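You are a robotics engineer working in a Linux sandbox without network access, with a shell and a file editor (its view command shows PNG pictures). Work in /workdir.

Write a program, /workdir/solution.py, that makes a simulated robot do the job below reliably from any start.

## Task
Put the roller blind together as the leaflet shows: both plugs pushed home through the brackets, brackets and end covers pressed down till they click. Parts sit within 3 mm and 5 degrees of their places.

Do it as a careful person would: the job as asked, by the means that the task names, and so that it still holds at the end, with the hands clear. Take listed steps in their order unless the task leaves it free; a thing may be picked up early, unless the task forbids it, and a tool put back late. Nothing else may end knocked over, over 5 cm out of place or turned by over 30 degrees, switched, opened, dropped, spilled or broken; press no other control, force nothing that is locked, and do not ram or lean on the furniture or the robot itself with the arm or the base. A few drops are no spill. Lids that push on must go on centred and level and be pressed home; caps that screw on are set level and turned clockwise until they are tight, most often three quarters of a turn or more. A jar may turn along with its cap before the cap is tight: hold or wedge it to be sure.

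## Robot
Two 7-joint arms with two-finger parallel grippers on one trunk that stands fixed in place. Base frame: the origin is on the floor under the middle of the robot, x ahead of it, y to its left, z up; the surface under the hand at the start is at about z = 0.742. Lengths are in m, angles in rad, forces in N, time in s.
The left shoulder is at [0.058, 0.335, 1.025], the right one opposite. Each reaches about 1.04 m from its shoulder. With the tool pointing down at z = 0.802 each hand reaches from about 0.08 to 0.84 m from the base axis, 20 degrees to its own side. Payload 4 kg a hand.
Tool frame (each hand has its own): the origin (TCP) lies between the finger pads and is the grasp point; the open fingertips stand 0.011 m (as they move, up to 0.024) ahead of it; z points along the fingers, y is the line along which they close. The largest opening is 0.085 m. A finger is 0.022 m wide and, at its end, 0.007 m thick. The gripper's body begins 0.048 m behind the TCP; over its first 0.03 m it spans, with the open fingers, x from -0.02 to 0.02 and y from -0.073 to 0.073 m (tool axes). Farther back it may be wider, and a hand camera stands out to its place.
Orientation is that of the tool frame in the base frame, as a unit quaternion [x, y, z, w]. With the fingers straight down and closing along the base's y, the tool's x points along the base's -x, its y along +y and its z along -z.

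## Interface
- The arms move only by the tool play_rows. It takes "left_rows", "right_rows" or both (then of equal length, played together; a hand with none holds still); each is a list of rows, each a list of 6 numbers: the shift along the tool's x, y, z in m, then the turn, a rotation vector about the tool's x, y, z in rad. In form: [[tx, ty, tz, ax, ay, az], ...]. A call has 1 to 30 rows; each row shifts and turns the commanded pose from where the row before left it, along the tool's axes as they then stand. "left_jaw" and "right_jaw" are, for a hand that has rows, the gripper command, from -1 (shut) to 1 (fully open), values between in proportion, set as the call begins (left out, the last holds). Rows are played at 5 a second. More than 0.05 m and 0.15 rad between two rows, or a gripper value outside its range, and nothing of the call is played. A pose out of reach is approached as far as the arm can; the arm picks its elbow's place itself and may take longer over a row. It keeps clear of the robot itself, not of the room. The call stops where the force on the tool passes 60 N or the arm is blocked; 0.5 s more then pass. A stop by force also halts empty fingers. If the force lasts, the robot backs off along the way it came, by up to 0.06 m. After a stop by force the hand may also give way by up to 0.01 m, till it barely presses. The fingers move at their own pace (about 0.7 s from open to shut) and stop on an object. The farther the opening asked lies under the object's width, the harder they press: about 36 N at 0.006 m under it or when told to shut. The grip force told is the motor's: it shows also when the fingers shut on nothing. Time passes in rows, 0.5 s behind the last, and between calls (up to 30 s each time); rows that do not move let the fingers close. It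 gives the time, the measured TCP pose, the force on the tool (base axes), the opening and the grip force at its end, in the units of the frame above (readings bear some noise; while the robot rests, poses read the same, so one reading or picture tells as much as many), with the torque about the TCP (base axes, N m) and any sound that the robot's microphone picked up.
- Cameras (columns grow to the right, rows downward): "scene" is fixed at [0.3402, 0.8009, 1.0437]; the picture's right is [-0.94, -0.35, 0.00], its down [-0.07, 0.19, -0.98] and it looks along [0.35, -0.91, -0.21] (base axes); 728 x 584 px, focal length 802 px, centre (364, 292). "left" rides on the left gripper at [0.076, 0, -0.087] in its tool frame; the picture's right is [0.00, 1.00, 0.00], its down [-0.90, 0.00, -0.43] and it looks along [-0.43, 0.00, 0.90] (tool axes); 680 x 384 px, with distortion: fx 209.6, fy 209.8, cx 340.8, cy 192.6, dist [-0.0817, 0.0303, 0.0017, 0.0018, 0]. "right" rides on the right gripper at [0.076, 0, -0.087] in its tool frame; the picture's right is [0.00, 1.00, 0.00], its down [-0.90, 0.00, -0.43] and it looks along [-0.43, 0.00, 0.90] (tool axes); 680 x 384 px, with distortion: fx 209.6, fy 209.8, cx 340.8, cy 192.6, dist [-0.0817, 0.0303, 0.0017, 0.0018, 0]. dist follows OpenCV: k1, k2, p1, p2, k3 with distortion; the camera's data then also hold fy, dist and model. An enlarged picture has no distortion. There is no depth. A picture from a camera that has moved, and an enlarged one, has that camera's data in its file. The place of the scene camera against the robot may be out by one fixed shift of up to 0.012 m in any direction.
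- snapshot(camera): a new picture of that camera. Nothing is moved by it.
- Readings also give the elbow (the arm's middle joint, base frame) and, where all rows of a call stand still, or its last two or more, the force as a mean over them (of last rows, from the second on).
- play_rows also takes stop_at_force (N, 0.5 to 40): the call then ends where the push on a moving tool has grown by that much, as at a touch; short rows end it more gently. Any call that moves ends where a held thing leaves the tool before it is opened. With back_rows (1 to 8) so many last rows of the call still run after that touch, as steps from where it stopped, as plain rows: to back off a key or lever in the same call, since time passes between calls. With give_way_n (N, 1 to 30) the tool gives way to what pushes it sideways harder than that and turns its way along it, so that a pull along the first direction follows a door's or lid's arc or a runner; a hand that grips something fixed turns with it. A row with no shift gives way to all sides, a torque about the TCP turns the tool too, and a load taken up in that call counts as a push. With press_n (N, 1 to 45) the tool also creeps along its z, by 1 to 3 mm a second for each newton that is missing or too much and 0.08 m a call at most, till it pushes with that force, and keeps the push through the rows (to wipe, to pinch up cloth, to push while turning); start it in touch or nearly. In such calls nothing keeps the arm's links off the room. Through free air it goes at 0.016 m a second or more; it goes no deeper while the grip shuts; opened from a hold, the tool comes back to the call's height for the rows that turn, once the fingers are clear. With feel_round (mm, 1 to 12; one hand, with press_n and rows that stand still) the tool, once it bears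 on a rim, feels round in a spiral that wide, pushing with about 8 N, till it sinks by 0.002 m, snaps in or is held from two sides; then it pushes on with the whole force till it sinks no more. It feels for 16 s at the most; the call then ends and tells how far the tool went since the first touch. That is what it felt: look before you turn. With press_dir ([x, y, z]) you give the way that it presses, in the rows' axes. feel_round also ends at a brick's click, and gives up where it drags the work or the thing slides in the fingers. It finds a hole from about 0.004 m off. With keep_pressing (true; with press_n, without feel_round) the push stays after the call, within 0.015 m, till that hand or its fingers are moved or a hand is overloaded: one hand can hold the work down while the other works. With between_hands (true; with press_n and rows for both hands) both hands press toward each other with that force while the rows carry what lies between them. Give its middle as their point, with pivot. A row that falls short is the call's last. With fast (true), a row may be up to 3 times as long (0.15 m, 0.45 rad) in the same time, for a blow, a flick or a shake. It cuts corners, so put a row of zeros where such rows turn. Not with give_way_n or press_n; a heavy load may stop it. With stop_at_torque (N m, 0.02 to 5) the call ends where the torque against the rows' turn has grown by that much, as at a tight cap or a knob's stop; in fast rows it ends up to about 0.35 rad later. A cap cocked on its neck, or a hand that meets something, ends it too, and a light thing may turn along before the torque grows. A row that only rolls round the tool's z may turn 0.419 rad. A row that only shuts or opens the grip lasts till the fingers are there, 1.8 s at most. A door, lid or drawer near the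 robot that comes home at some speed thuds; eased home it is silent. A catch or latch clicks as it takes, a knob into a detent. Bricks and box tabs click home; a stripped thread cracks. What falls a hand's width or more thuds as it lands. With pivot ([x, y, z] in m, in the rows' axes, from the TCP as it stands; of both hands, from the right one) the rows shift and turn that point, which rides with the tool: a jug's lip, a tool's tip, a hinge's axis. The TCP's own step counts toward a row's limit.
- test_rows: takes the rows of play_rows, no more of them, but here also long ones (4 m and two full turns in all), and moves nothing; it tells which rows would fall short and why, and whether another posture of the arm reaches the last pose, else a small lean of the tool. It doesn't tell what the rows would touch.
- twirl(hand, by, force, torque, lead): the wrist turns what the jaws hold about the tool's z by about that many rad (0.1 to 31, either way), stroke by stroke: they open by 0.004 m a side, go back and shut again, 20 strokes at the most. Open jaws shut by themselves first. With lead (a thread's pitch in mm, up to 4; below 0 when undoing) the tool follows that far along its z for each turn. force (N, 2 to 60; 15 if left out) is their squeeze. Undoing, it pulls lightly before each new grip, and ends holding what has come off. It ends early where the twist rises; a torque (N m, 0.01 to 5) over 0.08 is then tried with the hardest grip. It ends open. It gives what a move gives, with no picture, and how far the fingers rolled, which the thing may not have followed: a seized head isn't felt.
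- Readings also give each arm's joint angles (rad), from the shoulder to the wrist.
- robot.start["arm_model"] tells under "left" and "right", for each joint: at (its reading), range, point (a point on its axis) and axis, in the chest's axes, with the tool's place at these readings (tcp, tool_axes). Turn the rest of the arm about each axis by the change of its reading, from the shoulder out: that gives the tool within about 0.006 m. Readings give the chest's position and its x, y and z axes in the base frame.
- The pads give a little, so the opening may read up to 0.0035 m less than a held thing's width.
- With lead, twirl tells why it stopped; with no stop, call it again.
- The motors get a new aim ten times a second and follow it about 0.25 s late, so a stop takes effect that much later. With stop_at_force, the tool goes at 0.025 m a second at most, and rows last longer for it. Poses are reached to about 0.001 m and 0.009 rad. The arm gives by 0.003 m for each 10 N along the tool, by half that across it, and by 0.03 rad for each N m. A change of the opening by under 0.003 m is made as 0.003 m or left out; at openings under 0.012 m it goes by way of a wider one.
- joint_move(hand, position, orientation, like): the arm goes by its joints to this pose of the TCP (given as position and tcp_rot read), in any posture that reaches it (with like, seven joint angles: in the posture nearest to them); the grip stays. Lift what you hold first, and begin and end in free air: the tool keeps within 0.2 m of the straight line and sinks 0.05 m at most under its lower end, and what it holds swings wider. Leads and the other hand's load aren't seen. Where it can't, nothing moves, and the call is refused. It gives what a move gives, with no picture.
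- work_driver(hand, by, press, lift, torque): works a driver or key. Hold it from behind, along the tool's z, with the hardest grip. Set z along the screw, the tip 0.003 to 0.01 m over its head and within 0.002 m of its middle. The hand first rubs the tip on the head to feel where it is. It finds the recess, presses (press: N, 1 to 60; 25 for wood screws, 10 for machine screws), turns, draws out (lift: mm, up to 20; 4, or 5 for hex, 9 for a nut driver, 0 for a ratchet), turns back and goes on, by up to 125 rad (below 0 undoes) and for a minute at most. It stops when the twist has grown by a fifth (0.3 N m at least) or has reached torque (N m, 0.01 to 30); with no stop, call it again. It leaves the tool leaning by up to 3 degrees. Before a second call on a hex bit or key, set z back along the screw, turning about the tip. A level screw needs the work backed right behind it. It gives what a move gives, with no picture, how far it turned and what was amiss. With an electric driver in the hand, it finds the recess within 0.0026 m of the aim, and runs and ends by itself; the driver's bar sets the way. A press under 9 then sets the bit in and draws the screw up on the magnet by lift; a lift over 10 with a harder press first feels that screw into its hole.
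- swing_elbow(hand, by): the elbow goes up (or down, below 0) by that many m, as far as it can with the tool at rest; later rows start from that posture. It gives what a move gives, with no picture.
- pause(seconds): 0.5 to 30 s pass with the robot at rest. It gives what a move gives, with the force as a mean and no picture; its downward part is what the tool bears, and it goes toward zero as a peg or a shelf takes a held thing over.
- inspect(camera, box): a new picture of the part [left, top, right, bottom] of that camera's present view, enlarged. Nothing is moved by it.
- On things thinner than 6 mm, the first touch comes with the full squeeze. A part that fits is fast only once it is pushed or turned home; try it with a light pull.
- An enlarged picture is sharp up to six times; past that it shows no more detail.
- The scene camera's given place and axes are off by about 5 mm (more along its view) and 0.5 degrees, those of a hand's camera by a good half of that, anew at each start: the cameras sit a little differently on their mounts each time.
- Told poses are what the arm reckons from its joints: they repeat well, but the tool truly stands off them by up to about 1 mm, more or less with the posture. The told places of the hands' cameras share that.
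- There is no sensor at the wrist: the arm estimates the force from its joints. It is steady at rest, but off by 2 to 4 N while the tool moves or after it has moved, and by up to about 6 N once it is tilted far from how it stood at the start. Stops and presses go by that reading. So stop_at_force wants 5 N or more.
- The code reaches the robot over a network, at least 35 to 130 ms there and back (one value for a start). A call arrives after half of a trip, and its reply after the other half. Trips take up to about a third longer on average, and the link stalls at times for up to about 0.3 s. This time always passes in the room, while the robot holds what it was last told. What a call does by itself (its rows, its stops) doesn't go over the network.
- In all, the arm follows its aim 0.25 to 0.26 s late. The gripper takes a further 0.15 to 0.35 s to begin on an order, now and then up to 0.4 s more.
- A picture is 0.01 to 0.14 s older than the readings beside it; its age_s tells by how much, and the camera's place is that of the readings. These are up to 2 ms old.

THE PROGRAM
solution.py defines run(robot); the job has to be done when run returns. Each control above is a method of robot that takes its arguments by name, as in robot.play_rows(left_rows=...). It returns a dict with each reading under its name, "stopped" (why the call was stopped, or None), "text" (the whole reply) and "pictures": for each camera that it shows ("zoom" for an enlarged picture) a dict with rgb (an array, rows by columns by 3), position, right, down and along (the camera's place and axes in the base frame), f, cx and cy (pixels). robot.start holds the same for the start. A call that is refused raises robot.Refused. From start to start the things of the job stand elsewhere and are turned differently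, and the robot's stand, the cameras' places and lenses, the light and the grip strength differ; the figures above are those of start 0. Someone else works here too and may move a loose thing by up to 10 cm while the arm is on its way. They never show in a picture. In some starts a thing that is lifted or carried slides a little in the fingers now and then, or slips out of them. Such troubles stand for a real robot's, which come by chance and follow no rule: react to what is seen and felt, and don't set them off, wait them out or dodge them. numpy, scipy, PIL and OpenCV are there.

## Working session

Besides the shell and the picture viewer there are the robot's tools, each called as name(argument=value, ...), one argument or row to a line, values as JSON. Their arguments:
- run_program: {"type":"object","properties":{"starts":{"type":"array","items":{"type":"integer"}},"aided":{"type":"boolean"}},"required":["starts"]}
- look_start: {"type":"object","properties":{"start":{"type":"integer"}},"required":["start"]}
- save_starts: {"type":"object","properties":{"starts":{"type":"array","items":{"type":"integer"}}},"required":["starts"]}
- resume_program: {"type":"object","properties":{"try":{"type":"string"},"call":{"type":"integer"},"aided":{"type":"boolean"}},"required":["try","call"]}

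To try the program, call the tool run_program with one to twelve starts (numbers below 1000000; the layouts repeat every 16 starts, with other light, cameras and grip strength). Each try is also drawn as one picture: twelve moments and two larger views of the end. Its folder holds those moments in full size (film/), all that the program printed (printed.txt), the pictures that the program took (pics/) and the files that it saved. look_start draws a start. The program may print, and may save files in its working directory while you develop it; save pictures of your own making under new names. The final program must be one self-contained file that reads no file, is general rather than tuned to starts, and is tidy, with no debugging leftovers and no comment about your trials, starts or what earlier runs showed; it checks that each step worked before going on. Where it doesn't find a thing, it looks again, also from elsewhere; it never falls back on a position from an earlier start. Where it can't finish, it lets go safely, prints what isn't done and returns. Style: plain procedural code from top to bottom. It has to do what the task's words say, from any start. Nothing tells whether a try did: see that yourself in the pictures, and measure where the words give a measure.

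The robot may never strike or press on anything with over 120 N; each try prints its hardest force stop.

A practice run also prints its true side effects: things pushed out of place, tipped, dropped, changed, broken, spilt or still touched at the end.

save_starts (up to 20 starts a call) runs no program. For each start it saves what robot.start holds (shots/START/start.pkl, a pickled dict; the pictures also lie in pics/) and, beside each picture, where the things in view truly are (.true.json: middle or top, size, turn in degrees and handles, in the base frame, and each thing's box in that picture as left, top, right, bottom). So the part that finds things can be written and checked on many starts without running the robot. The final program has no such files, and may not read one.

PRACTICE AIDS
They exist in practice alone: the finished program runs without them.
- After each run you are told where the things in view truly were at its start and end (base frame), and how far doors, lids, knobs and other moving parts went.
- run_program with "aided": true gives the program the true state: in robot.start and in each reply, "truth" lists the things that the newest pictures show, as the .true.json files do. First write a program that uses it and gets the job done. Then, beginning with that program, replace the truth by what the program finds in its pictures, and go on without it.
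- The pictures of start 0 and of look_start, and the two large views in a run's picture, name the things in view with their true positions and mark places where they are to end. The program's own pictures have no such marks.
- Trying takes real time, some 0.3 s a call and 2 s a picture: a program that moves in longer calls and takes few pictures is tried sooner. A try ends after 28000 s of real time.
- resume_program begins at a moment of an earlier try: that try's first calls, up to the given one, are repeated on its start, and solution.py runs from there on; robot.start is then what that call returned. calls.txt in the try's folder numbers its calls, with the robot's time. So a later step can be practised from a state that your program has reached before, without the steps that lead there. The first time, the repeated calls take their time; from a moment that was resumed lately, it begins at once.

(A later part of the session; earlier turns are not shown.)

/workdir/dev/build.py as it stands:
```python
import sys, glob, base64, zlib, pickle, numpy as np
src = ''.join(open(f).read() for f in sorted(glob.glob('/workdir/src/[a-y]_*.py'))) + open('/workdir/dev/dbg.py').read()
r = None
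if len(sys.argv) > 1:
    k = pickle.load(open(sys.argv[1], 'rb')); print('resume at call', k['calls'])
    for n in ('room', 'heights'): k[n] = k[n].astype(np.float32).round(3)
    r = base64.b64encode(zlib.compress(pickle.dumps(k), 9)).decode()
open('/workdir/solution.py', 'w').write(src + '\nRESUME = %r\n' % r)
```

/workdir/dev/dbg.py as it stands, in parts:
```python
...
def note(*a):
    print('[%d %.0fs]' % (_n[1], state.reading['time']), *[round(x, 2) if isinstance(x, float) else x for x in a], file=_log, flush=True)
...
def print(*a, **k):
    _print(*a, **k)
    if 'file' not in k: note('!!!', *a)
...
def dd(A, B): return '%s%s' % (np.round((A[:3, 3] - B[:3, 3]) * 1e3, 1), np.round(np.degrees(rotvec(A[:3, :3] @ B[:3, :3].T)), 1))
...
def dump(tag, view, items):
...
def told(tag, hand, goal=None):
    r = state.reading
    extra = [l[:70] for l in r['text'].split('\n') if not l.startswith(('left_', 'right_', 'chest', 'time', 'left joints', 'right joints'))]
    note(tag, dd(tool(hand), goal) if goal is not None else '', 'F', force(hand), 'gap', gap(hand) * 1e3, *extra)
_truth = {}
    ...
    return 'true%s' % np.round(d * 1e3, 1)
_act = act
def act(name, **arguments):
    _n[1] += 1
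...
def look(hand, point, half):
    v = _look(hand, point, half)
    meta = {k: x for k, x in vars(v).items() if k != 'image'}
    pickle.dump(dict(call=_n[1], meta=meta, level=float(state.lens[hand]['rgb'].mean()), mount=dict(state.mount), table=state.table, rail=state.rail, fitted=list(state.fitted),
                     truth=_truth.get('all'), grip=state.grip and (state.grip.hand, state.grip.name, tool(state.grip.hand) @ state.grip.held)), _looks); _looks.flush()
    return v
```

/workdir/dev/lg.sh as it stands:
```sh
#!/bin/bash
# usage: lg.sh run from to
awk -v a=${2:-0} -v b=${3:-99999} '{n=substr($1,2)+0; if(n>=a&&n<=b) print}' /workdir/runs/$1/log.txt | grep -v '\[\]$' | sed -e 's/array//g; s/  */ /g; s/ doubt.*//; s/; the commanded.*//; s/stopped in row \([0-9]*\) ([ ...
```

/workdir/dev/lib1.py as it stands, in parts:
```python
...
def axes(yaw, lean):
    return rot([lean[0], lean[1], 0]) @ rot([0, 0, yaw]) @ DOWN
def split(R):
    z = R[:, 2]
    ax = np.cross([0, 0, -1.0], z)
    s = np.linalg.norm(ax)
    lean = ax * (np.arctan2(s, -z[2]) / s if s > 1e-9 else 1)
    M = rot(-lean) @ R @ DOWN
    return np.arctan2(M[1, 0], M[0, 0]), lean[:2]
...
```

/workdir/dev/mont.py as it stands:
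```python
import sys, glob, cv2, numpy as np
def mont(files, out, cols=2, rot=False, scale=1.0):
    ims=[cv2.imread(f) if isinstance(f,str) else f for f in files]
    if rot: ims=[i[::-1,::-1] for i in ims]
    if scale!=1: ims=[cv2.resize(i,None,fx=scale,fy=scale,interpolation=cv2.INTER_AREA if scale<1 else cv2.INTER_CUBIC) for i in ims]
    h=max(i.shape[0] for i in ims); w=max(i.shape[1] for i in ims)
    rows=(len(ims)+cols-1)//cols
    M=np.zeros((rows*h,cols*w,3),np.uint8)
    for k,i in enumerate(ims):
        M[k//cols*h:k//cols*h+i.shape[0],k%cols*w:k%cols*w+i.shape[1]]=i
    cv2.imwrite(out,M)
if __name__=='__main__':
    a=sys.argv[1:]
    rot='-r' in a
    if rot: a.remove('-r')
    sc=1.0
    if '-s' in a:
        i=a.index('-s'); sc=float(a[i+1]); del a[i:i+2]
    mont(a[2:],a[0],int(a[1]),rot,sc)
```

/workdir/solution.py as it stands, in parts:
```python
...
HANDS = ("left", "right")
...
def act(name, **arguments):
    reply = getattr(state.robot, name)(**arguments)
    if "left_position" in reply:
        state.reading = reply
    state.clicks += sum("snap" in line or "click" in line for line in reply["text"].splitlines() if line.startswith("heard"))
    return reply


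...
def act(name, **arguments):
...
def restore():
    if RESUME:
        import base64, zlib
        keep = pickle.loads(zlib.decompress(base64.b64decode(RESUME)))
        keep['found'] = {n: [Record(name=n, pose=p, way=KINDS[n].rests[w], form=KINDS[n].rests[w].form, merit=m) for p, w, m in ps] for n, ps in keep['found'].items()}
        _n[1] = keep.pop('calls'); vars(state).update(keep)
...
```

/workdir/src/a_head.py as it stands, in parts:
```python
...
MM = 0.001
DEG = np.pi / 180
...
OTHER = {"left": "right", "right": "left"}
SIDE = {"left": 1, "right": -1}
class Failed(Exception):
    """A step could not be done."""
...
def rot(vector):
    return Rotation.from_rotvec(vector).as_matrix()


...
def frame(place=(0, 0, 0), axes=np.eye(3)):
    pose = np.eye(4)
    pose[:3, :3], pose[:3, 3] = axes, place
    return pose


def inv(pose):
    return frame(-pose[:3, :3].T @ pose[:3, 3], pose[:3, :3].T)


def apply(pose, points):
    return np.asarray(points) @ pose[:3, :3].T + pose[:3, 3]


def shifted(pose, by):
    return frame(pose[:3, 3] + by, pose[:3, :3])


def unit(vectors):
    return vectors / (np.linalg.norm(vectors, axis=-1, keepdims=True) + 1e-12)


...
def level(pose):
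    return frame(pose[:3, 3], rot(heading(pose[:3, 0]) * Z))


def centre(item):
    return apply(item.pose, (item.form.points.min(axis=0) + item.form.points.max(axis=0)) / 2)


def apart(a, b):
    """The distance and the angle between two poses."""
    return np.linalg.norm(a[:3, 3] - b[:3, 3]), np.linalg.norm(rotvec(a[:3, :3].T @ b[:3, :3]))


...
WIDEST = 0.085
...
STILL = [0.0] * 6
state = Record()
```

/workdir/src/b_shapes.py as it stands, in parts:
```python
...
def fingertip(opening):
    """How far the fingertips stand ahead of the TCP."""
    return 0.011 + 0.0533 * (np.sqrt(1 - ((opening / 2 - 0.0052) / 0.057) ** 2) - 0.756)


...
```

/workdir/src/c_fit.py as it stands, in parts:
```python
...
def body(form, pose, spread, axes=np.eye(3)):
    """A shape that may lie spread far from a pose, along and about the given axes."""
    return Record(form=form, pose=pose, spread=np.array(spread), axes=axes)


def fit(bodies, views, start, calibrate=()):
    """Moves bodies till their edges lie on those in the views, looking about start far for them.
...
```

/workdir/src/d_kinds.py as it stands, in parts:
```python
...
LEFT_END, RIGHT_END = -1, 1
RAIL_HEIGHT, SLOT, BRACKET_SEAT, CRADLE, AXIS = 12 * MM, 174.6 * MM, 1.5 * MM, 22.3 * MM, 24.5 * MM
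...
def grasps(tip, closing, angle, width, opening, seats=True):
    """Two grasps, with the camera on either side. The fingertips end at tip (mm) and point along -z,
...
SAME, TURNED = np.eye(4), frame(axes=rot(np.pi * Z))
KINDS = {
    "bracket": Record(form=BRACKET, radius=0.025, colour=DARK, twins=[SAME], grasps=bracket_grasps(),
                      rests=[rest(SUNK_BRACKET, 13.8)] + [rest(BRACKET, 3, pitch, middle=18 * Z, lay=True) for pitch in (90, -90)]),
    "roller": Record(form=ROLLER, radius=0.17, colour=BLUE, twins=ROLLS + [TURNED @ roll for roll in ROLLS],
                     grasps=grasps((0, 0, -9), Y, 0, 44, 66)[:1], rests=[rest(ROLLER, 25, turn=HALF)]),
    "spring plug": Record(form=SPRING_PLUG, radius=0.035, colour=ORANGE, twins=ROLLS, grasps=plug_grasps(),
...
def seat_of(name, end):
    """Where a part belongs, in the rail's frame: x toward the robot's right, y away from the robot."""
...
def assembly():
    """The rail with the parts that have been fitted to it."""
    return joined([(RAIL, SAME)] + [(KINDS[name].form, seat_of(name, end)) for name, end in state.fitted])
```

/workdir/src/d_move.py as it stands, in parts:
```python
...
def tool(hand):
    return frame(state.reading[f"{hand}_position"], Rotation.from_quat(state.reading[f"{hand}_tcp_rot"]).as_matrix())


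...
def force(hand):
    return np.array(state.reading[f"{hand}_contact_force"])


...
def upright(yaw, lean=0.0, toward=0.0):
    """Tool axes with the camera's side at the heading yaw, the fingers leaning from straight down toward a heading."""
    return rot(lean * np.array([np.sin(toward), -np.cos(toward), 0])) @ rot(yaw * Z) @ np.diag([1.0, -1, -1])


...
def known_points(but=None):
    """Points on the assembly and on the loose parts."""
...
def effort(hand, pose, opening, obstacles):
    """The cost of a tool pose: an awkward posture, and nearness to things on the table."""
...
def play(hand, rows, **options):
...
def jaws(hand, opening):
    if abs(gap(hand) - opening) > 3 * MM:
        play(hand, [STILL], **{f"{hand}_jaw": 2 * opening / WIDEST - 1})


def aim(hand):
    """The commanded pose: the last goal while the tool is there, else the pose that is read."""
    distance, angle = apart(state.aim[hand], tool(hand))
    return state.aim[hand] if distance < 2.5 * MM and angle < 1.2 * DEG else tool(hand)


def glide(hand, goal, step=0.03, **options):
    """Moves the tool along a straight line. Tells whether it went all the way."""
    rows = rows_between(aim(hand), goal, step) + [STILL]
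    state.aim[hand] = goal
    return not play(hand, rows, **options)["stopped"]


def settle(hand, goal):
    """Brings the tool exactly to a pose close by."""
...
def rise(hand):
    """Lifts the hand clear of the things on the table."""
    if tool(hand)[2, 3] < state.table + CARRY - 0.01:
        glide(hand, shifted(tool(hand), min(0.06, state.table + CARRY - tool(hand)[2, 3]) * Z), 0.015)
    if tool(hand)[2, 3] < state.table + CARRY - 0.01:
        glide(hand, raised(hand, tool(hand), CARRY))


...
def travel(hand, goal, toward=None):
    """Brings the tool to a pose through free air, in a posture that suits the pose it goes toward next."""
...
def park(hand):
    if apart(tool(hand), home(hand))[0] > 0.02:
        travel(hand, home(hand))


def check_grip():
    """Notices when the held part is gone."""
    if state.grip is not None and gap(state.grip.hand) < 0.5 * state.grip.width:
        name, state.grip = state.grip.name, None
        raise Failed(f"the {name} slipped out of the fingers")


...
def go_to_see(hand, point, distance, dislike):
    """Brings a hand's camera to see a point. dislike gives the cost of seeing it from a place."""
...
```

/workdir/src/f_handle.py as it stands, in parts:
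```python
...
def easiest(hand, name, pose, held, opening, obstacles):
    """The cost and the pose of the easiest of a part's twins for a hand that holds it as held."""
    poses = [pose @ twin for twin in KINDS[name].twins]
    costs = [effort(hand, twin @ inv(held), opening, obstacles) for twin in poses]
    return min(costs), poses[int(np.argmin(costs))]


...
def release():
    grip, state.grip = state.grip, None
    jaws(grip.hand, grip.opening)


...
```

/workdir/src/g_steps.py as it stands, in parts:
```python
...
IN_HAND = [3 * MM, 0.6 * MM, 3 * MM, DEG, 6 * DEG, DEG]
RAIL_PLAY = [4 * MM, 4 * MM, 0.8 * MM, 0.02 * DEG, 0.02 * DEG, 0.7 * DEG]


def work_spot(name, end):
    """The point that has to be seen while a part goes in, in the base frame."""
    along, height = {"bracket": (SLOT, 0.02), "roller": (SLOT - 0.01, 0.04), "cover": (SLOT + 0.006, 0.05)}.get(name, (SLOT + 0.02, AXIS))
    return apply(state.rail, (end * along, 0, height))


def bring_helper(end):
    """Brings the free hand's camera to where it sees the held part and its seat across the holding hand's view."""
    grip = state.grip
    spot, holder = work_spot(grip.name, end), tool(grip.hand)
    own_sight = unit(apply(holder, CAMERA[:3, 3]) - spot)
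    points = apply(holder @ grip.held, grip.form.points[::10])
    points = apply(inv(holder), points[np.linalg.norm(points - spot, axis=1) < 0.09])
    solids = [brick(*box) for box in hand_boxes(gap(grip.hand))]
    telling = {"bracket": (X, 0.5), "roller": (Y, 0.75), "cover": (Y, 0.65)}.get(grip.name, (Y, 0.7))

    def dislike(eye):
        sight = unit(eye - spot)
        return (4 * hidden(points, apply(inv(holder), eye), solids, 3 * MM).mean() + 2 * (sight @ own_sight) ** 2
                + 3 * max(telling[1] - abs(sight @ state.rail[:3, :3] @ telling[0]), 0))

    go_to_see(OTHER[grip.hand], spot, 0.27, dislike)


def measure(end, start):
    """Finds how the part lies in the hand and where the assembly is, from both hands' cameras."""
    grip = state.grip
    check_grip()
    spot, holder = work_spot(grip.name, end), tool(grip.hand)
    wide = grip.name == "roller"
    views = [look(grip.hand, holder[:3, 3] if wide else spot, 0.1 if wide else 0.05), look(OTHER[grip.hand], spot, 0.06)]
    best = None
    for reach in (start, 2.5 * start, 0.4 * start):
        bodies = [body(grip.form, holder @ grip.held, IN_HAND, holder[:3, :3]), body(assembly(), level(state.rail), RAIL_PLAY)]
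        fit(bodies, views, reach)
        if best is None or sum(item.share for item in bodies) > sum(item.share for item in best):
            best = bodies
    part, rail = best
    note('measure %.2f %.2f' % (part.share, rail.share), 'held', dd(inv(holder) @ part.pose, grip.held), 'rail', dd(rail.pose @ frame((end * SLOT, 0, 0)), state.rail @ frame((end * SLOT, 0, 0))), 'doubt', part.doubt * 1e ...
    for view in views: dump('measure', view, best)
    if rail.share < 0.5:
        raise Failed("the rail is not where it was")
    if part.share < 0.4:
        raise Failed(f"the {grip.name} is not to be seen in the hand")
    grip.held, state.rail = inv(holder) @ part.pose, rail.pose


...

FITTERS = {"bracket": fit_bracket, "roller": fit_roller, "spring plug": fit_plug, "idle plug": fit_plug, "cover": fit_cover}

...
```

View /tmp/m.jpg

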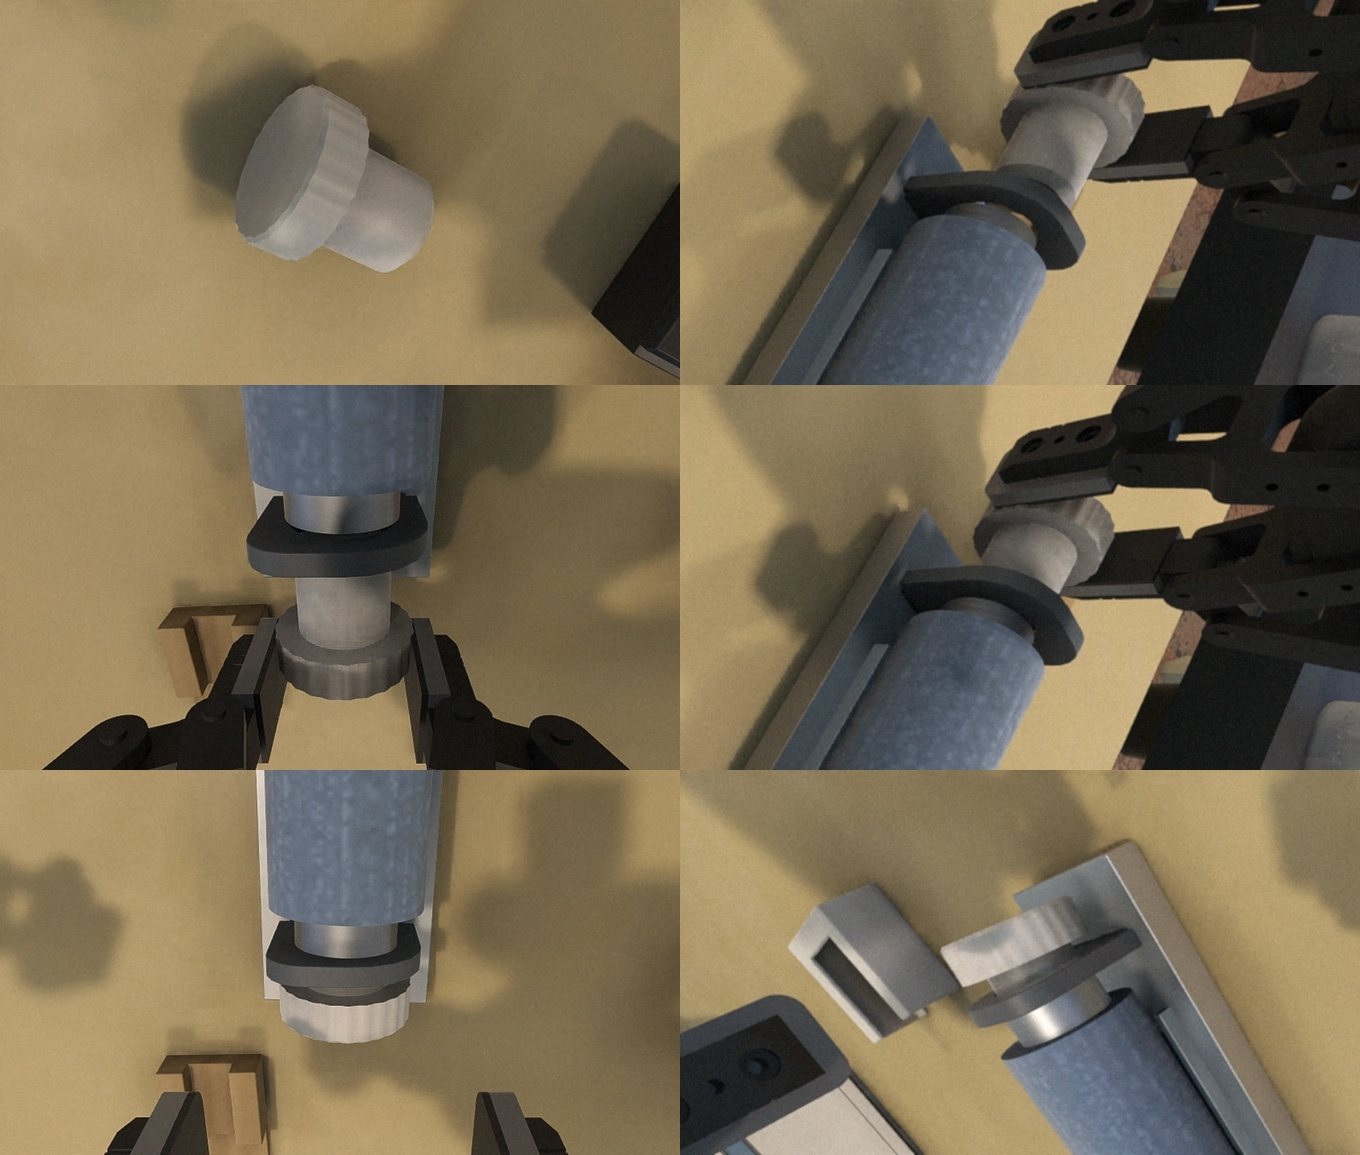

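```bash
cd /workdir && cp -r src dev/src_v1 && python3 - <<'E'
s=open('src/g_steps.py').read()
head=s[:s.index('def measure(')]
head=head.replace('"cover": (Y, 0.65)','"cover": (Y, 0.8)')
tail=s[s.index('FITTERS = '):]
mid='''def fit_with_assembly(guesses, views, start, slides):
    """Fits a part along with the assembly: first the assembly from places along the rail, then each guess of the part."""
    form = assembly()

    def attempt(guess, pose):
        bodies = [Record(**vars(guess)), body(form, frame((*pose[:2, 3], state.table + RAIL_HEIGHT), level(pose)[:3, :3]), RAIL_PLAY)]
        fit(bodies, views, start)
        return bodies

    best = max((attempt(guesses[0], state.rail @ frame(slide * MM * X)) for slide in slides), key=lambda bodies: bodies[1].share)
    best = max([best] + [attempt(guess, best[1].pose) for guess in guesses[1:]], key=lambda bodies: bodies[0].share + bodies[1].share)
    for view in views: dump('fit', view, best)
    note('fit %.2f %.2f' % (best[0].share, best[1].share), 'rail', dd(best[1].pose, state.rail), truth_line(*best))
    if best[1].share < 0.55:
        raise Failed("the rail is not where it was")
    state.rail = best[1].pose
    return best[0]


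def measure(end, widely):
    """Finds how the part lies in the hand and where the assembly is, from both hands' cameras."""
    grip = state.grip
    check_grip()
    spot, holder = work_spot(grip.name, end), tool(grip.hand)
    long = grip.name == "roller"
    views = [look(grip.hand, holder[:3, 3] if long else spot, 0.1 if long else 0.05), look(OTHER[grip.hand], spot, 0.06)]
    slips = [SAME] + [frame(-drop * MM * holder[2, :3], rot(turn * DEG * Y)) for drop, turn in ((4, 0), (8, 0), (0, 7), (0, -7)) if widely]
    guesses = [body(grip.form, holder @ slip @ grip.held, IN_HAND, holder[:3, :3]) for slip in slips]
    part = fit_with_assembly(guesses, views, (2.5 if widely else 1.2) * MM, SLIDES if widely else SLIDES[:1])
    note('held', dd(inv(holder) @ part.pose, grip.held))
    if part.share < 0.45:
        raise Failed(f"the {grip.name} is not to be seen in the hand")
    grip.held = inv(holder) @ part.pose


def over_seat(seat, offset):
    """The tool pose that holds the part at an offset from its seat, both in the rail's frame."""
    pose = state.rail @ shifted(seat, offset)
    if "plug" in state.grip.name or state.grip.name == "roller":
        across = pose[:3, :3].T @ state.grip.level @ state.grip.held[:3, 1]
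        pose = pose @ frame(axes=rot(np.arctan2(across[2], across[1]) * X))
    return pose @ inv(state.grip.held)


def approach(name, end, entry):
    """Carries the held part to where it enters, an offset from its seat. Gives the seat's twin that it aims at."""
    grip = state.grip
    cost, pose = easiest(grip.hand, name, state.rail @ seat_of(name, end), grip.held, grip.opening, known_points())
    if cost == np.inf:
        raise Failed(f"the {name} can't be fitted as it is held")
    seat, grip.level = inv(state.rail) @ pose, (pose @ inv(grip.held))[:3, :3]
    clear = entry + 0.015 * unit(entry) + 0.006 * Z
    park(OTHER[grip.hand])
    travel(grip.hand, over_seat(seat, clear), pose @ inv(grip.held))
    bring_helper(end or -SIDE[OTHER[grip.hand]])
    measure(end or -SIDE[OTHER[grip.hand]], True)
    return seat


def align(seat, end, entry):
    """Brings the held part exactly to where it enters."""
    grip = state.grip
    for attempt in range(4):
        goal = over_seat(seat, entry)
        glide(grip.hand, goal, 0.01)
        settle(grip.hand, goal)
        measure(end or -SIDE[OTHER[grip.hand]], attempt == 0)
        if apart(goal, over_seat(seat, entry))[0] < 0.8 * MM:
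            break
    settle(grip.hand, over_seat(seat, entry))


def short_of(seat):
    """Where the held part is against its seat, in the rail's axes."""
    return (inv(state.rail) @ tool(state.grip.hand) @ state.grip.held)[:3, 3] - seat[:3, 3]


def nudge(hand, by, step=0.01, **options):
    """Moves the tool by a step given in the rail's axes."""
    return glide(hand, shifted(aim(hand), state.rail[:3, :3] @ by), step, **options)


def press(hand, direction, newtons, rows=8, **options):
    """Presses along a direction given in the rail's axes."""
    way = tool(hand)[:3, :3].T @ state.rail[:3, :3] @ direction
    play(hand, [STILL] * rows, press_n=newtons, press_dir=way.tolist(), **options)
    state.aim[hand] = tool(hand)
    told('press %d' % newtons, hand)


def lower(seat):
    """Lowers the held part toward its seat till it bears on something. Tells how high over the seat it is."""
    hand = state.grip.hand
    for _ in range(3):
        before = short_of(seat)[2]
        if nudge(hand, -before * Z, 1.2 * MM, stop_at_force=7) or short_of(seat)[2] > before - 0.5 * MM:
            break
    told('lowered', hand); note(short_of(seat) * 1e3)
    return short_of(seat)[2]


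def press_till_click(hand, forces):
    """Presses down harder and harder. Tells whether something clicked."""
    clicks = state.clicks
    for newtons in forces:
        if state.clicks == clicks:
            press(hand, -Z, newtons)
    press(hand, -Z, 2, 5)
    return state.clicks > clicks


def easiest_pose(hand, poses, opening):
    """The easiest of some tool poses given in the rail's frame."""
    obstacles = known_points()
    return min((state.rail @ pose for pose in poses), key=lambda pose: effort(hand, pose, opening, obstacles))


def press_down(hand, name, end):
    """Presses on the top of a part with the shut fingertips. Tells whether it clicked."""
    top = apply(seat_of(name, end), (KINDS[name].form.points[:, 2].max() + 0.02) * Z)
    rise(hand)
    jaws(hand, 0)
    goal = easiest_pose(hand, [frame(top, upright(yaw, lean, HALF / 2)) @ frame(-fingertip(0) * Z)
                               for yaw in (0, HALF) for lean in (0, 0.2)], 0.0)
    travel(hand, goal)
    nudge(hand, -0.02 * Z, 1.2 * MM, stop_at_force=7)
    told('tip touch', hand, goal)
    clicked = press_till_click(hand, (20, 32, 45))
    nudge(hand, 0.05 * Z)
    return clicked


def off_seat(name, end, way):
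    """Looks from two places how far a part is from its seat, which it enters along a way. Gives its pose in the seat's frame."""
    seat, views = seat_of(name, end), []
    hand = "right" if end == RIGHT_END else "left"
    spot = apply(state.rail, (-SIDE[hand] * SLOT, 0, AXIS))
    park(OTHER[hand])
    rise(hand)
    jaws(hand, WIDEST)
    for side in (unit(np.array([0.15 * SIDE[hand], -0.8, 0.6])), unit(np.array([-0.35 * SIDE[hand], 0.35, 0.85]))):
        go_to_see(hand, spot, 0.22, lambda eye: 6 - 6 * unit(eye - spot) @ state.rail[:3, :3] @ side)
        views.append(look(hand, spot, 0.05))
    guesses = [body(KINDS[name].form, state.rail @ shifted(seat, -by * MM * way), [3 * MM] * 3 + [3 * DEG] * 3) for by in (0, 3, 6, 10)]
    part = fit_with_assembly(guesses, views, 2.5 * MM, SLIDES)
    note('off seat', dd(inv(state.rail) @ part.pose, seat), 'clicks', state.clicks)
    if part.share < 0.5:
        raise Failed(f"the {name} is not to be seen at its place")
    return apart(inv(state.rail) @ part.pose, seat)


def fit_bracket(end):
    hand, entry = state.grip.hand, 0.012 * Z
    seat = approach("bracket", end, entry)
    for _ in range(4):
        align(seat, end, entry)
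        lower(seat)
        clicked = press_till_click(hand, (10, 16, 24))
        note(short_of(seat) * 1e3)
        if clicked or short_of(seat)[2] < 3 * MM:
            break
        nudge(hand, entry - short_of(seat)[2] * Z + 3 * MM * Z)
    else:
        raise Failed("the bracket doesn't go into its slot")
    release()
    nudge(hand, 0.06 * Z)
    if not clicked:
        press_down(hand, "bracket", end)
    off_seat("bracket", end, -Z)


def fit_roller(end):
    hand, entry = state.grip.hand, 0.042 * Z
    seat = approach("roller", end, entry)
    for _ in range(4):
        align(seat, end, entry)
        if lower(seat) < 3 * MM:
            break
        nudge(hand, entry - short_of(seat)[2] * Z + 3 * MM * Z, 0.004)
    else:
        raise Failed("the roller doesn't go between the brackets")
    release()
    nudge(hand, 0.08 * Z)
    off_seat("roller", end, -Z)


def hold_roller(hand, end):
    """Grips the middle of the fitted roller, the fingers leaning toward an end."""
    middle = seat_of("roller", 0) @ (SAME if end == LEFT_END else TURNED)
    goal = easiest_pose(hand, [middle @ roll @ grasps((0, 0, -8), Y, lean, 44, 66)[0].pose for roll in ROLLS for lean in (20, 35)], 0.066)
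    rise(hand)
    jaws(hand, 0.066)
    travel(hand, shifted(goal, 0.05 * Z), goal)
    glide(hand, goal, 0.005, stop_at_force=10)
    jaws(hand, 0)
    told('backing', hand, goal)


def start_plug(seat, end):
    """Pushes the held plug into the mouth of the tube, which the other hand lifts to meet it. Tells whether it went in."""
    hand, other = state.grip.hand, OTHER[state.grip.hand]
    unloaded, length = tool(other), state.grip.form.points[:, 0].max()

    def depth():
        return length - 7 * MM - end * (short_of(seat)[0] - (tool(other) - unloaded)[:3, 3] @ state.rail[:3, 0])

    lift = AXIS - seat_of("roller", 0)[2, 3]
    nudge(other, lift * Z)
    up, across = (tool(other)[:3, :3].T @ state.rail[:3, :3] @ way for way in (Z, Y))
    stir = [[*(0.8 * MM * way), 0, 0, 0] for way in [up] * 3 + [-up] * 5 + [up] * 2 + [across] * 2 + [-across] * 4 + [across] * 2]
    for newtons in (12, 17, 22, 27):
        press(hand, -end * X, newtons, 12)
        note('depth %.1f' % (depth() * 1e3), 'back', dd(tool(other), unloaded), force(other))
        if depth() < 8 * MM:
            play(other, stir)
            note('stirred, depth %.1f' % (depth() * 1e3), 'back', dd(tool(other), unloaded), force(other))
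        if depth() > 8 * MM:
            break
    press(hand, -end * X, 1, 15)
    note('depth %.1f' % (depth() * 1e3), 'back', dd(tool(other), unloaded), force(other))
    return depth() > 4 * MM


def push_plug(hand, end, face):
    """Pushes a plug home with the shut fingertips. face is how far out its head's face is."""
    middle = frame((end * (face + 8 * MM), 0, AXIS)) @ (SAME if end == LEFT_END else TURNED)
    goal = easiest_pose(hand, [middle @ roll @ frame(axes=upright(yaw, 0.4)) @ frame((-11 * MM * np.cos(yaw), 0, 3 * MM - fingertip(0)))
                               for roll in ROLLS for yaw in (0, HALF)], 0.0)
    glide(hand, shifted(goal, 0.035 * Z))
    jaws(hand, 0)
    glide(hand, goal, 0.005, stop_at_force=10)
    told('at plug', hand, goal)
    for newtons in (15, 30):
        press(hand, -end * X, newtons, 12)
        note(dd(tool(hand), goal), 'apart %.1f' % (1e3 * apart(tool(hand), tool(OTHER[hand]))[0]), force(OTHER[hand]))
    press(hand, -end * X, 1, 12)
    nudge(hand, end * 0.012 * X, 0.004)


def fit_plug(end):
    hand, name = state.grip.hand, state.grip.name
    entry = end * (state.grip.form.points[:, 0].max() + 3 * MM) * X
    seat = approach(name, end, entry)
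    align(seat, end, entry)
    nudge(hand, -end * 8 * MM * X, 1.2 * MM, stop_at_force=6)
    told('fed', hand); note(short_of(seat) * 1e3)
    hold_roller(OTHER[hand], end)
    start_plug(seat, end)
    face = SLOT + 15 * MM + end * short_of(seat)[0]
    release()
    nudge(hand, end * 4 * MM * X)
    nudge(hand, 0.04 * Z)
    push_plug(hand, end, face)
    jaws(OTHER[hand], 0.066)
    rise(hand)
    off_seat(name, end, -end * X)


def fit_cover(end):
    hand, entry = state.grip.hand, 0.05 * Z - end * 0.5 * MM * X
    seat = approach("cover", end, entry)
    align(seat, end, entry)
    lower(seat)
    measure(end, False); note(short_of(seat) * 1e3)
    clicked = press_till_click(hand, (10, 16, 24))
    measure(end, False); note(short_of(seat) * 1e3)
    release()
    nudge(hand, 0.07 * Z)
    if not clicked:
        off_seat("cover", end, -Z)
        press_down(hand, "cover", end)
    off_seat("cover", end, -Z)


'''
open('src/g_steps.py','w').write(head+mid+tail)
d=open('dev/dbg.py').read()
d=d.replace("_act = act\n",'''def truth_line(part, rail):
    T = _truth.get('all'); r = [t for t in T or [] if t['name'] == 'blind rail']
    if not r: return ''
    t = min(T, key=lambda t: np.linalg.norm(centre(part) - t['centre']) + (t is r[0]))
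    R = rail.pose[:3, :3].T; e = R @ (rail.pose[:3, 3] - [0, 0, 0.003] - r[0]['centre']) * 1e3
    return 'ERR rail %s part %s tilt %s' % (e.round(1), (R @ (centre(part) - t['centre']) * 1e3 - e).round(1), t['tilt'])
_act = act
''')
open('dev/dbg.py','w').write(d)
E
python3 - <<'E'
exec(open('/workdir/dev/vis.py').read())
for g in grasps((0,0,-8),Y,20,44,66): print(g.pose.round(3))
E
python3 dev/build.py runs/016_start2/state_3.pkl
```

```text
[[-0.94  0.   -0.34  0.01]
 [ 0.    1.    0.    0.  ]
 [ 0.34  0.   -0.94  0.01]
 [ 0.    0.    0.    1.  ]]
[[ 0.94 -0.   -0.34  0.01]
 [ 0.   -1.    0.    0.  ]
 [-0.34 -0.   -0.94  0.01]
 [ 0.    0.    0.    1.  ]]
resume at call 220
```

```bash
cd /workdir && python3 - <<'E'
s=open('src/g_steps.py').read()
s=s.replace("0.02 * DEG, 0.7 * DEG]\n","0.02 * DEG, 0.7 * DEG]\nSLIDES = (0, 3, -3, 6, -6, 9, -9)\n",1)
open('src/g_steps.py','w').write(s)
E
python3 dev/build.py runs/016_start2/state_3.pkl
```

```text
resume at call 220
```

resume_program(
  try="016_start2",
  call=220,
  aided=true,
)

```text
start 2: the program ran to its end; ended at 978 s after 173 calls; force stops 0; side effects: none; picture: runs/019_start2/film.png
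truly, at the start (base frame, m): blind rail middle [0.518, 0.053, 0.748], turned -91.0 degrees; blind roller middle [0.401, 0.05, 0.767], turned -92.0 degrees; spring plug middle [0.367, 0.382, 0.756], turned 72.0 degrees; idle plug middle [0.605, -0.236, 0.756], turned 90.0 degrees; blind bracket middle [0.603, 0.279, 0.77], turned -59.0 degrees; blind bracket middle [0.628, 0.236, 0.77], turned -59.0 degrees; end cover middle [0.651, 0.099, 0.751], turned 77.0 degrees; end cover middle [0.663, -0.14, 0.751], turned -163.0 degrees; plug rest middle [0.463, -0.19, 0.747], turned -89.0 degrees; plug rest middle [0.401, 0.315, 0.747], turned 66.0 degrees; roller rest middle [0.401, 0.05, 0.744], turned -92.0 degrees; bracket rest middle [0.616, 0.257, 0.745], turned -59.0 degrees; backup power module middle [0.45, -0.343, 0.757], turned -89.0 degrees; data module middle [0.54, -0.341, 0.757], turned -89.0 degrees; switch module middle [0.63, -0.34, 0.757], turned -89.0 degrees
truly, at the end (base frame, m): blind rail middle [0.518, 0.054, 0.748], turned -91.0 degrees; blind roller middle [0.517, 0.053, 0.774], turned -91.0 degrees; spring plug middle [0.521, 0.21, 0.774], turned -91.0 degrees; idle plug middle [0.513, -0.134, 0.774], turned -93.0 degrees; blind bracket middle [0.522, 0.228, 0.77], turned -91.0 degrees; blind bracket middle [0.513, -0.121, 0.77], turned -91.0 degrees; end cover middle [0.651, 0.099, 0.751], turned 77.0 degrees; end cover middle [0.663, -0.14, 0.751], turned -163.0 degrees; network module middle [0.452, -0.423, 0.757], turned -89.0 degrees; backup power module middle [0.45, -0.343, 0.757], turned -89.0 degrees; plug rest middle [0.405, 0.312, 0.747], turned 64.0 degrees; power module middle [0.542, -0.421, 0.757], turned -89.0 degrees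; data module middle [0.54, -0.341, 0.757], turned -89.0 degrees; plug rest middle [0.463, -0.19, 0.747], turned -89.0 degrees; socket strip cover middle [0.446, -0.678, 0.756], turned -89.0 degrees; screen module middle [0.632, -0.42, 0.757], turned -89.0 degrees
idle plug: the idle plug is not to be seen at its place
idle plug: no idle plug is to be seen
idle plug: no idle plug is to be seen
idle plug: no idle plug is to be seen
the idle plug is not fitted
```

```bash
cd /workdir; W=190 dev/lg.sh 019_start2 220 365
```

```text
[224 509s] refind spring plug left 0.78 [-0.9 0.4 0.7][-0.4 0.1 -0.1] true[-0.8 0.2 -1.7]
[224 509s] plan spring plug left 1 cost 0.23 pick 0.16 None
[228 519s] refind spring plug left 0.89 [-0.2 -1.5 0.8][-0. 0. 0.1] true[-1.1 -1.3 -0.8]
[230 523s] down [-0.6 0.8 0.4][-0.2 0. -0. ] F [ 0.7 -2.3 2. ] gap 56.4
[231 525s] grip [-0.6 0.8 0.3][-0.2 0. -0. ] F [ 1.1 -1.7 2.2] gap 38.7
[240 548s] fit 0.84 0.81 rail [0.4 0.8 1.1][0. 0. 0.4] ERR rail [-1. 1.5 0.4] part [-0. -1.8 0. ] tilt 106
[240 548s] held [ 0.2 -0. -1.4][-0.1 -1.7 -0. ]
[243 551s] fit 0.82 0.81 rail [-0.3 0.2 -0. ][ 0. -0. -0.] ERR rail [-1.2 1.3 0.4] part [-0.1 -0.7 -0.8] tilt 106
[243 551s] held [-0.3 0.3 0.3][-0. -0.1 0.1]
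[244 555s] fed F [-0.6 -0.4 -0.1] gap 38.4
[244 555s] [-51.48 0.21 -0.39]
[249 566s] backing [ 0.3 -0.4 -0.7][0.1 0.3 0.1] F [ 0.3 -0.1 1.5] gap 44.0
[251 570s] press 12 F [ 1.1 11.4 -0.7] gap 38.4
[251 570s] depth -1.6 back [ 0.7 -7.6 1.3][-0.3 0. 0. ] [ -1.3 -12.7 0.5]
[252 574s] stirred, depth 3.6 back [ 0.7 -5.9 1.3][-0.2 0. -0.2] [-0.3 -7.9 -2. ]
[253 577s] press 17 F [ 0.7 7. -0.7] gap 38.4
[253 577s] depth 31.6 back [ 0.8 -6.2 1.5][-0.3 0. 0. ] [-1.4 -8.9 -0.3]
[254 580s] press 1 F [-0.1 2.1 -0.9] gap 38.4
[254 580s] depth 31.2 back [ 0.2 -2.9 1.6][-0.3 0. 0. ] [-1. -4.9 -2. ]
[260 594s] at plug [ 0.5 0.1 -0.5][-0.3 0.1 0.2] F [-0.6 -0.1 0. ] gap 0.0
[261 597s] press 15 F [ 0. 11.2 0.6] gap 0.0
[261 597s] [ 0.2 -17.1 -0.7][ 0.6 -0. 0.3] apart 226.6 [-1.4 -9.9 -0.2]
[262 600s] press 30 F [ 0.8 28.1 -0.1] gap 0.0
[262 600s] [ 2.7 -42.7 -0.2][ 1.8 -0.3 1.1] apart 212.1 [ -2.7 -24.9 3.6]
[263 603s] press 1 F [0.8 2.7 1.6] gap 0.0
[275 631s] fit 0.77 0.70 rail [-0.5 -3.9 -0.2][-0. -0. -0.] ERR rail [0.7 1.8 0.3] part [-0.1 -1.1 0.5] tilt 106
[275 631s] off seat [-0. 0.3 0. ][0.1 0.1 0.9] clicks 2
[275 631s] CHECKPOINT ('spring plug', -1)
[278 644s] refind idle plug right 0.76 [ 0.6 -1. -0.5][-0.3 -0. 0.2] true[ 1.5 -0.2 1.7]
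[278 644s] plan idle plug right 1 cost 0.15 pick 0.10 None
[282 652s] refind idle plug right 0.87 [-0.5 -0.8 -1. ][ 0.5 -0.1 -0.2] true[ 1. -1. 0.6]
[284 656s] down [-0.5 -0. -0.3][-0. -0.1 -0.3] F [-2. -1. 0.] gap 56.1
[285 658s] grip [-0.5 -0.1 -0.1][-0. -0.1 -0.3] F [-2.1 -1. -0.1] gap 38.4
[294 678s] fit 0.75 0.82 rail [-1. -0. -1.2][ 0. 0. -0.2] ERR rail [ 0.7 0.8 -1. ] part [0. 0.4 0.1] tilt 11
[294 678s] held [-0.9 -0.1 2. ][0. 0.3 0.3]
[301 685s] fit 0.73 0.84 rail [-0.6 0.3 -0.2][0. 0. 0.2] ERR rail [ 0.4 0.2 -1.2] part [-0.1 0.4 0.6] tilt 11
[301 685s] held [ 0.3 -0.2 -0.1][ 0.2 0. -0.1]
[306 693s] fed F [-0.4 -3.9 -1.3] gap 38.4
[306 693s] [22.91 -0.12 0.07]
[312 704s] backing [-0.3 0. -0.3][-0.2 0. 0. ] F [-1.3 -1. 1.9] gap 44.0
[314 708s] press 12 F [ -1.3 -11.3 2. ] gap 38.4
[314 708s] depth -0.3 back [1.1 4.3 0.6][ 0.1 -0.1 0.2] [-1.2 5.1 0.6]
[315 712s] stirred, depth -0.2 back [1.1 4.7 0.6][0.2 0. 0.1] [-1.7 6.2 0.3]
[316 715s] press 17 F [ -0.9 -17.8 1.3] gap 38.4
[316 715s] depth 0.1 back [1.5 7.5 0.5][0.2 0. 0.2] [-1.9 10.1 0.9]
[317 719s] stirred, depth 0.4 back [1.4 8.5 0.6][0.3 0. 0.2] [-1.8 10.6 0.4]
[318 722s] press 22 F [ 0.7 -21.5 0.3] gap 38.4
[318 722s] depth 4.7 back [ 2. 10.2 0.4][0.3 0.2 0.2] [-1.6 13.8 1.4]
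[319 726s] stirred, depth 4.8 back [ 2. 10.9 0.3][0.3 0.2 0.2] [-2.1 14.6 1.5]
[320 729s] press 27 F [ -0.6 -27.1 0.8] gap 38.4
[320 729s] depth 4.9 back [ 2.5 13.1 0.1][0.3 0.2 0.2] [-1.7 18.9 2.5]
[321 733s] stirred, depth 5.4 back [ 2.3 13.7 0.1][0.5 0.2 0.2] [-2. 20.2 2.7]
[322 737s] press 1 F [-0.4 -2.1 -3.2] gap 38.4
[322 737s] depth 5.4 back [0.8 1.2 0.4][0.5 0. 0.2] [-1.4 1.8 -0.8]
[328 746s] at plug [-0.2 0.9 0.5][0.2 0.1 0. ] F [-0.2 -1.3 1.7] gap 0.0
[329 750s] press 15 F [ -1. -14.5 3.1] gap 0.0
[329 750s] [ 1.2 11.3 0.4][-0.5 0.1 -0. ] apart 231.6 [-1.3 8.5 0. ]
[330 752s] press 30 F [ -1.6 -27.9 3.5] gap 0.0
[330 752s] [ 3.6 22.6 -0.9][-1.8 -0.1 0.2] apart 229.5 [-1.3 22.5 2.6]
[331 755s] press 1 F [ 0.6 -2.9 0.5] gap 0.0
[344 782s] fit 0.45 0.77 rail [2.4 3.3 1.1][-0. -0. -0.4] ERR rail [ 0.1 1.6 -0.1] part [ 1.2 -0.1 4.5] tilt 0
[344 782s] off seat [ 6.6 -0.3 -1.8][ 0.2 5.6 -2. ] clicks 2
[344 782s] !!! idle plug: the idle plug is not to be seen at its place
[356 805s] rail [(0.78, ([0.52, 0.05])), (0.75, ([0.52, 0.05])), (0.65, ([0.52, 0.09])), (0.65, ([0.52, 0.09])), (0.67, ([0.52, 0.01])), (0.65, ([0.52, 0. ]))]
[356 805s] idle plug [(0.46, 0.15, 0, ([ 0.55, -0.41]))]
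[356 805s] cover [(0.93, 0.84, 0, ([ 0.67, -0.14])), (0.89, 0.76, 0, ([0.65, 0.1 ])), (0.6, 0.2, 2, ([ 0.55, -0.33])), (0.62, 0.17, 3, ([ 0.55, -0.41]))]
[360 843s] refind idle plug right 0.30 [1.5 3.6 0. ][ 0. 0.2 -7.2] true[ 35.1 -269.5 -19.4]
[360 843s] !!! idle plug: no idle plug is to be seen
```

```bash
cd /workdir && cat > dev/xb.py <<'E'
# usage: xb.py state.pkl experiment.py
import sys, subprocess
subprocess.run(['python3', '/workdir/dev/build.py', sys.argv[1]])
s = open('/workdir/solution.py').read()
s += '''
def tru(hand='right'):
    T = act('inspect', camera=hand, box=[0, 0, 680, 384])['truth']
    r = [t for t in T if t['name'] == 'blind rail'][0]
    a = np.radians(r['yaw']); R = np.array([[np.cos(a), np.sin(a), 0], [-np.sin(a), np.cos(a), 0], [0, 0, 1]])
    s = 'rail %s t%s|' % (np.array(r['centre']) * 1e3, r['tilt'])
    for t in T:
        p = R @ (np.array(t['centre']) - r['centre']) * 1e3
        if t is not r and abs(p[1]) < 20 and abs(p[0]) < 230 and 'brack' not in t['name']: s += ' %s %s t%s' % (t['name'].split()[0 if 'plug' in t['name'] else 1][:4], p.round(), t['tilt'])
    return s
def run(robot):
    vars(state).update(robot=robot, reading=robot.start)
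    restore()
    state.aim = {hand: tool(hand) for hand in HANDS}
    experiment()
''' + open(sys.argv[2]).read()
open('/workdir/solution.py', 'w').write(s)
E
cat > dev/x1.py <<'E'
def experiment():
    hand, other, end = 'right', 'left', 1
    h0, o0 = tool(hand), tool(other)
    def rep(tag):
        R = state.rail[:3, :3].T
        dh, do = (R @ (tool(h) - p)[:3, 3] * 1e3 for h, p in ((hand, h0), (other, o0)))
        note(tag, 'rel %.1f' % (do[0] - dh[0]), 'h', dh.round(1), 'o', do.round(1), 'Fh', (R @ force(hand)).round(1), 'Fo', (R @ force(other)).round(1), tru())
    rep('start')
    look(hand, work_spot('idle plug', 1), 0.03)
    nudge(hand, 3 * MM * X); rep('back')
    for k in range(3):
        nudge(other, 1 * MM * Z); rep('lift')
    look(hand, work_spot('idle plug', 1), 0.03)
    for k in range(5):
        nudge(hand, -5 * MM * X, 0.002); rep('push')
    for k in range(4):
        nudge(other, 1.5 * MM * Z); rep('lift')
    for k in range(3):
        nudge(hand, -5 * MM * X, 0.002); rep('push')
E
python3 dev/xb.py runs/019_start2/state_4.pkl dev/x1.py
```

```text
resume at call 275
```

resume_program(
  try="019_start2",
  call=312,
  aided=true,
)

```text
start 2: the program ran to its end; ended at 724 s after 35 calls; force stops 0; side effects: blind roller is still touched; blind idle plug is still touched; picture: runs/020_start2/film.png
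truly, at the start (base frame, m): blind rail middle [0.518, 0.053, 0.748], turned -91.0 degrees; blind roller middle [0.401, 0.05, 0.767], turned -92.0 degrees; spring plug middle [0.367, 0.382, 0.756], turned 72.0 degrees; idle plug middle [0.605, -0.236, 0.756], turned 90.0 degrees; blind bracket middle [0.603, 0.279, 0.77], turned -59.0 degrees; blind bracket middle [0.628, 0.236, 0.77], turned -59.0 degrees; end cover middle [0.651, 0.099, 0.751], turned 77.0 degrees; end cover middle [0.663, -0.14, 0.751], turned -163.0 degrees; plug rest middle [0.463, -0.19, 0.747], turned -89.0 degrees; plug rest middle [0.401, 0.315, 0.747], turned 66.0 degrees; roller rest middle [0.401, 0.05, 0.744], turned -92.0 degrees; bracket rest middle [0.616, 0.257, 0.745], turned -59.0 degrees; backup power module middle [0.45, -0.343, 0.757], turned -89.0 degrees; data module middle [0.54, -0.341, 0.757], turned -89.0 degrees; switch module middle [0.63, -0.34, 0.757], turned -89.0 degrees
truly, at the end (base frame, m): blind rail middle [0.519, 0.07, 0.751], turned -91.0 degrees; blind roller middle [0.519, 0.069, 0.779], turned -91.0 degrees; spring plug middle [0.523, 0.226, 0.781], turned -91.0 degrees; idle plug middle [0.515, -0.12, 0.775], turned -92.0 degrees; blind bracket middle [0.523, 0.244, 0.776], turned -91.0 degrees; blind bracket middle [0.515, -0.105, 0.77], turned -91.0 degrees; end cover middle [0.651, 0.099, 0.751], turned 77.0 degrees; end cover middle [0.663, -0.14, 0.751], turned -163.0 degrees; plug rest middle [0.463, -0.19, 0.747], turned -89.0 degrees; roller rest middle [0.393, 0.051, 0.744], turned -88.0 degrees; data module middle [0.54, -0.341, 0.757], turned -89.0 degrees; bracket rest middle [0.616, 0.257, 0.745], turned -59.0 degrees; backup power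 module middle [0.45, -0.343, 0.757], turned -89.0 degrees; switch module middle [0.63, -0.34, 0.757], turned -89.0 degrees; plug rest middle [0.405, 0.312, 0.747], turned 64.0 degrees; power module middle [0.542, -0.421, 0.757], turned -89.0 degrees
```

```bash
cd /workdir; W=250 dev/lg.sh 020_start2
```

```text
[276 704s] start rel 0.0 h [0. 0. 0.] o [0. 0. 0.] Fh [ 3.3 -0.7 -1.5] Fo [ 1.2 -1.4 2.5] rail [517. 53. 748.] t0| roll [-1. -0. 26.] t76 spri [-156. -0. 27.] t109 idle [194. 2. 27.] t11
[279 705s] back rel -0.3 h [0.7 0.2 0.3] o [ 0.4 -0.1 -0. ] Fh [-1.2 -0.8 -1.3] Fo [ 2.5 -1. 2.4] rail [518. 53. 748.] t0| roll [ 0. -1. 26.] t76 spri [-156. -1. 27.] t109 idle [195. 2. 27.] t11
[281 707s] lift rel -0.3 h [1.2 0.3 0.3] o [ 0.9 -0.5 1.4] Fh [-1.4 -0.5 -1.4] Fo [ 4. -1. 0.6] rail [517. 52. 748.] t0| roll [-1. -0. 27.] t76 spri [-156. -1. 27.] t109 idle [194. 3. 27.] t11
[283 708s] lift rel -0.3 h [1.2 0.2 0.3] o [ 0.9 -0.5 1.3] Fh [-1.3 -0.5 -1.5] Fo [ 3.9 -0.9 0.9] rail [517. 52. 748.] t0| roll [-1. -0. 27.] t76 spri [-156. -1. 27.] t109 idle [194. 3. 27.] t11
[285 709s] lift rel -0.1 h [1.1 0.2 0.3] o [ 1. -0.5 2.1] Fh [-1.2 -0.6 -1.5] Fo [ 4. -0.6 0.4] rail [517. 52. 748.] t0| roll [-1. -0. 28.] t76 spri [-156. -1. 27.] t109 idle [194. 3. 27.] t11
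[288 710s] push rel 1.3 h [-1.7 0.2 0.3] o [-0.4 0.3 2.2] Fh [ 4.6 -0.6 0.8] Fo [-0.7 -1. -3. ] rail [518. 55. 748.] t0| roll [ 0. 0. 28.] t76 spri [-156. -1. 27.] t109 idle [194. 1. 27.] t11
[290 712s] push rel 1.6 h [-4.1 0.4 0.3] o [-2.5 0.6 2.2] Fh [ 8.6 -0.7 0.4] Fo [-4. -0.6 -2.8] rail [518. 57. 748.] t0| roll [ 1. 0. 28.] t76 spri [-156. -1. 27.] t109 idle [194. 2. 27.] t11
[292 713s] push rel 1.6 h [-6.1 0.7 0.5] o [-4.5 1.1 2.1] Fh [11.7 -1. 1. ] Fo [-7.1 -1.4 -2.2] rail [518. 59. 748.] t0| roll [-0. 1. 28.] t76 spri [-156. -1. 27.] t109 idle [194. 2. 27.] t11
[294 714s] push rel 1.8 h [-8.6 0.9 0.4] o [-6.8 1.4 2.3] Fh [16.4 -1. 2.1] Fo [-10.7 -0.9 -1.5] rail [519. 62. 748.] t0| roll [ 1. 0. 28.] t76 spri [-156. -1. 27.] t109 idle [195. 1. 27.] t11
[296 716s] push rel 3.1 h [-11.6 1.1 0. ] o [-8.5 1.6 2.3] Fh [18.7 -0.6 1.2] Fo [-13.1 -1.2 -0.9] rail [519. 63. 748.] t0| roll [ 0. 0. 28.] t76 spri [-156. -1. 27.] t109 idle [193. 2. 27.] t11
[298 717s] lift rel 3.2 h [-11.8 1.1 0. ] o [-8.6 1.3 2.5] Fh [18.4 -0.6 1.2] Fo [-13.6 -1.1 -3. ] rail [519. 63. 748.] t0| roll [ 0. 0. 28.] t76 spri [-157. 1. 27.] t109 idle [193. -2. 27.] t11
[300 718s] lift rel 3.2 h [-12.1 1.1 0.4] o [-8.9 0.9 3.2] Fh [17.9 -0.5 1.1] Fo [-13.2 -1. -3.4] rail [518. 64. 749.] t0| roll [ 1. 1. 28.] t76 spri [-156. 1. 28.] t109 idle [193. -1. 26.] t11
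[302 719s] lift rel 3.3 h [-12.6 0.9 0.5] o [-9.3 0.5 4.6] Fh [17.3 -0.6 1.4] Fo [-13. -0.7 -4.4] rail [518. 65. 750.] t1| roll [ 1. 0. 28.] t76 spri [-155. 0. 29.] t109 idle [194. -1. 25.] t11
[304 720s] lift rel 3.6 h [-12.8 1.1 0.6] o [-9.2 0.6 5.7] Fh [17.3 -0.7 1.6] Fo [-13. -0.6 -5.3] rail [518. 65. 751.] t1| roll [ 1. 0. 28.] t76 spri [-155. 0. 30.] t109 idle [194. -1. 24.] t11
[306 721s] push rel 5.3 h [-16.4 1.4 0.3] o [-11.1 1.3 5.7] Fh [19.7 -0.8 1.8] Fo [-14.5 -0.7 -4.5] rail [519. 66. 751.] t1| roll [ 1. 0. 28.] t76 spri [-156. 0. 30.] t109 idle [191. -2. 24.] t11
[308 723s] push rel 6.8 h [-19.3 1.8 0.6] o [-12.5 1.4 5.7] Fh [22.3 -1.1 3.3] Fo [-16.9 -0.8 -4.4] rail [519. 68. 751.] t1| roll [ 1. 0. 28.] t76 spri [-156. 0. 30.] t109 idle [190. -1. 24.] t11
[310 724s] push rel 6.8 h [-21.4 2. 0.9] o [-14.6 1.5 5.8] Fh [26.7 -0.2 2.2] Fo [-20.1 -1.5 -3.9] rail [519. 70. 751.] t1| roll [ 1. 0. 28.] t76 spri [-156. 1. 30.] t109 idle [190. -1. 24.] t11
```

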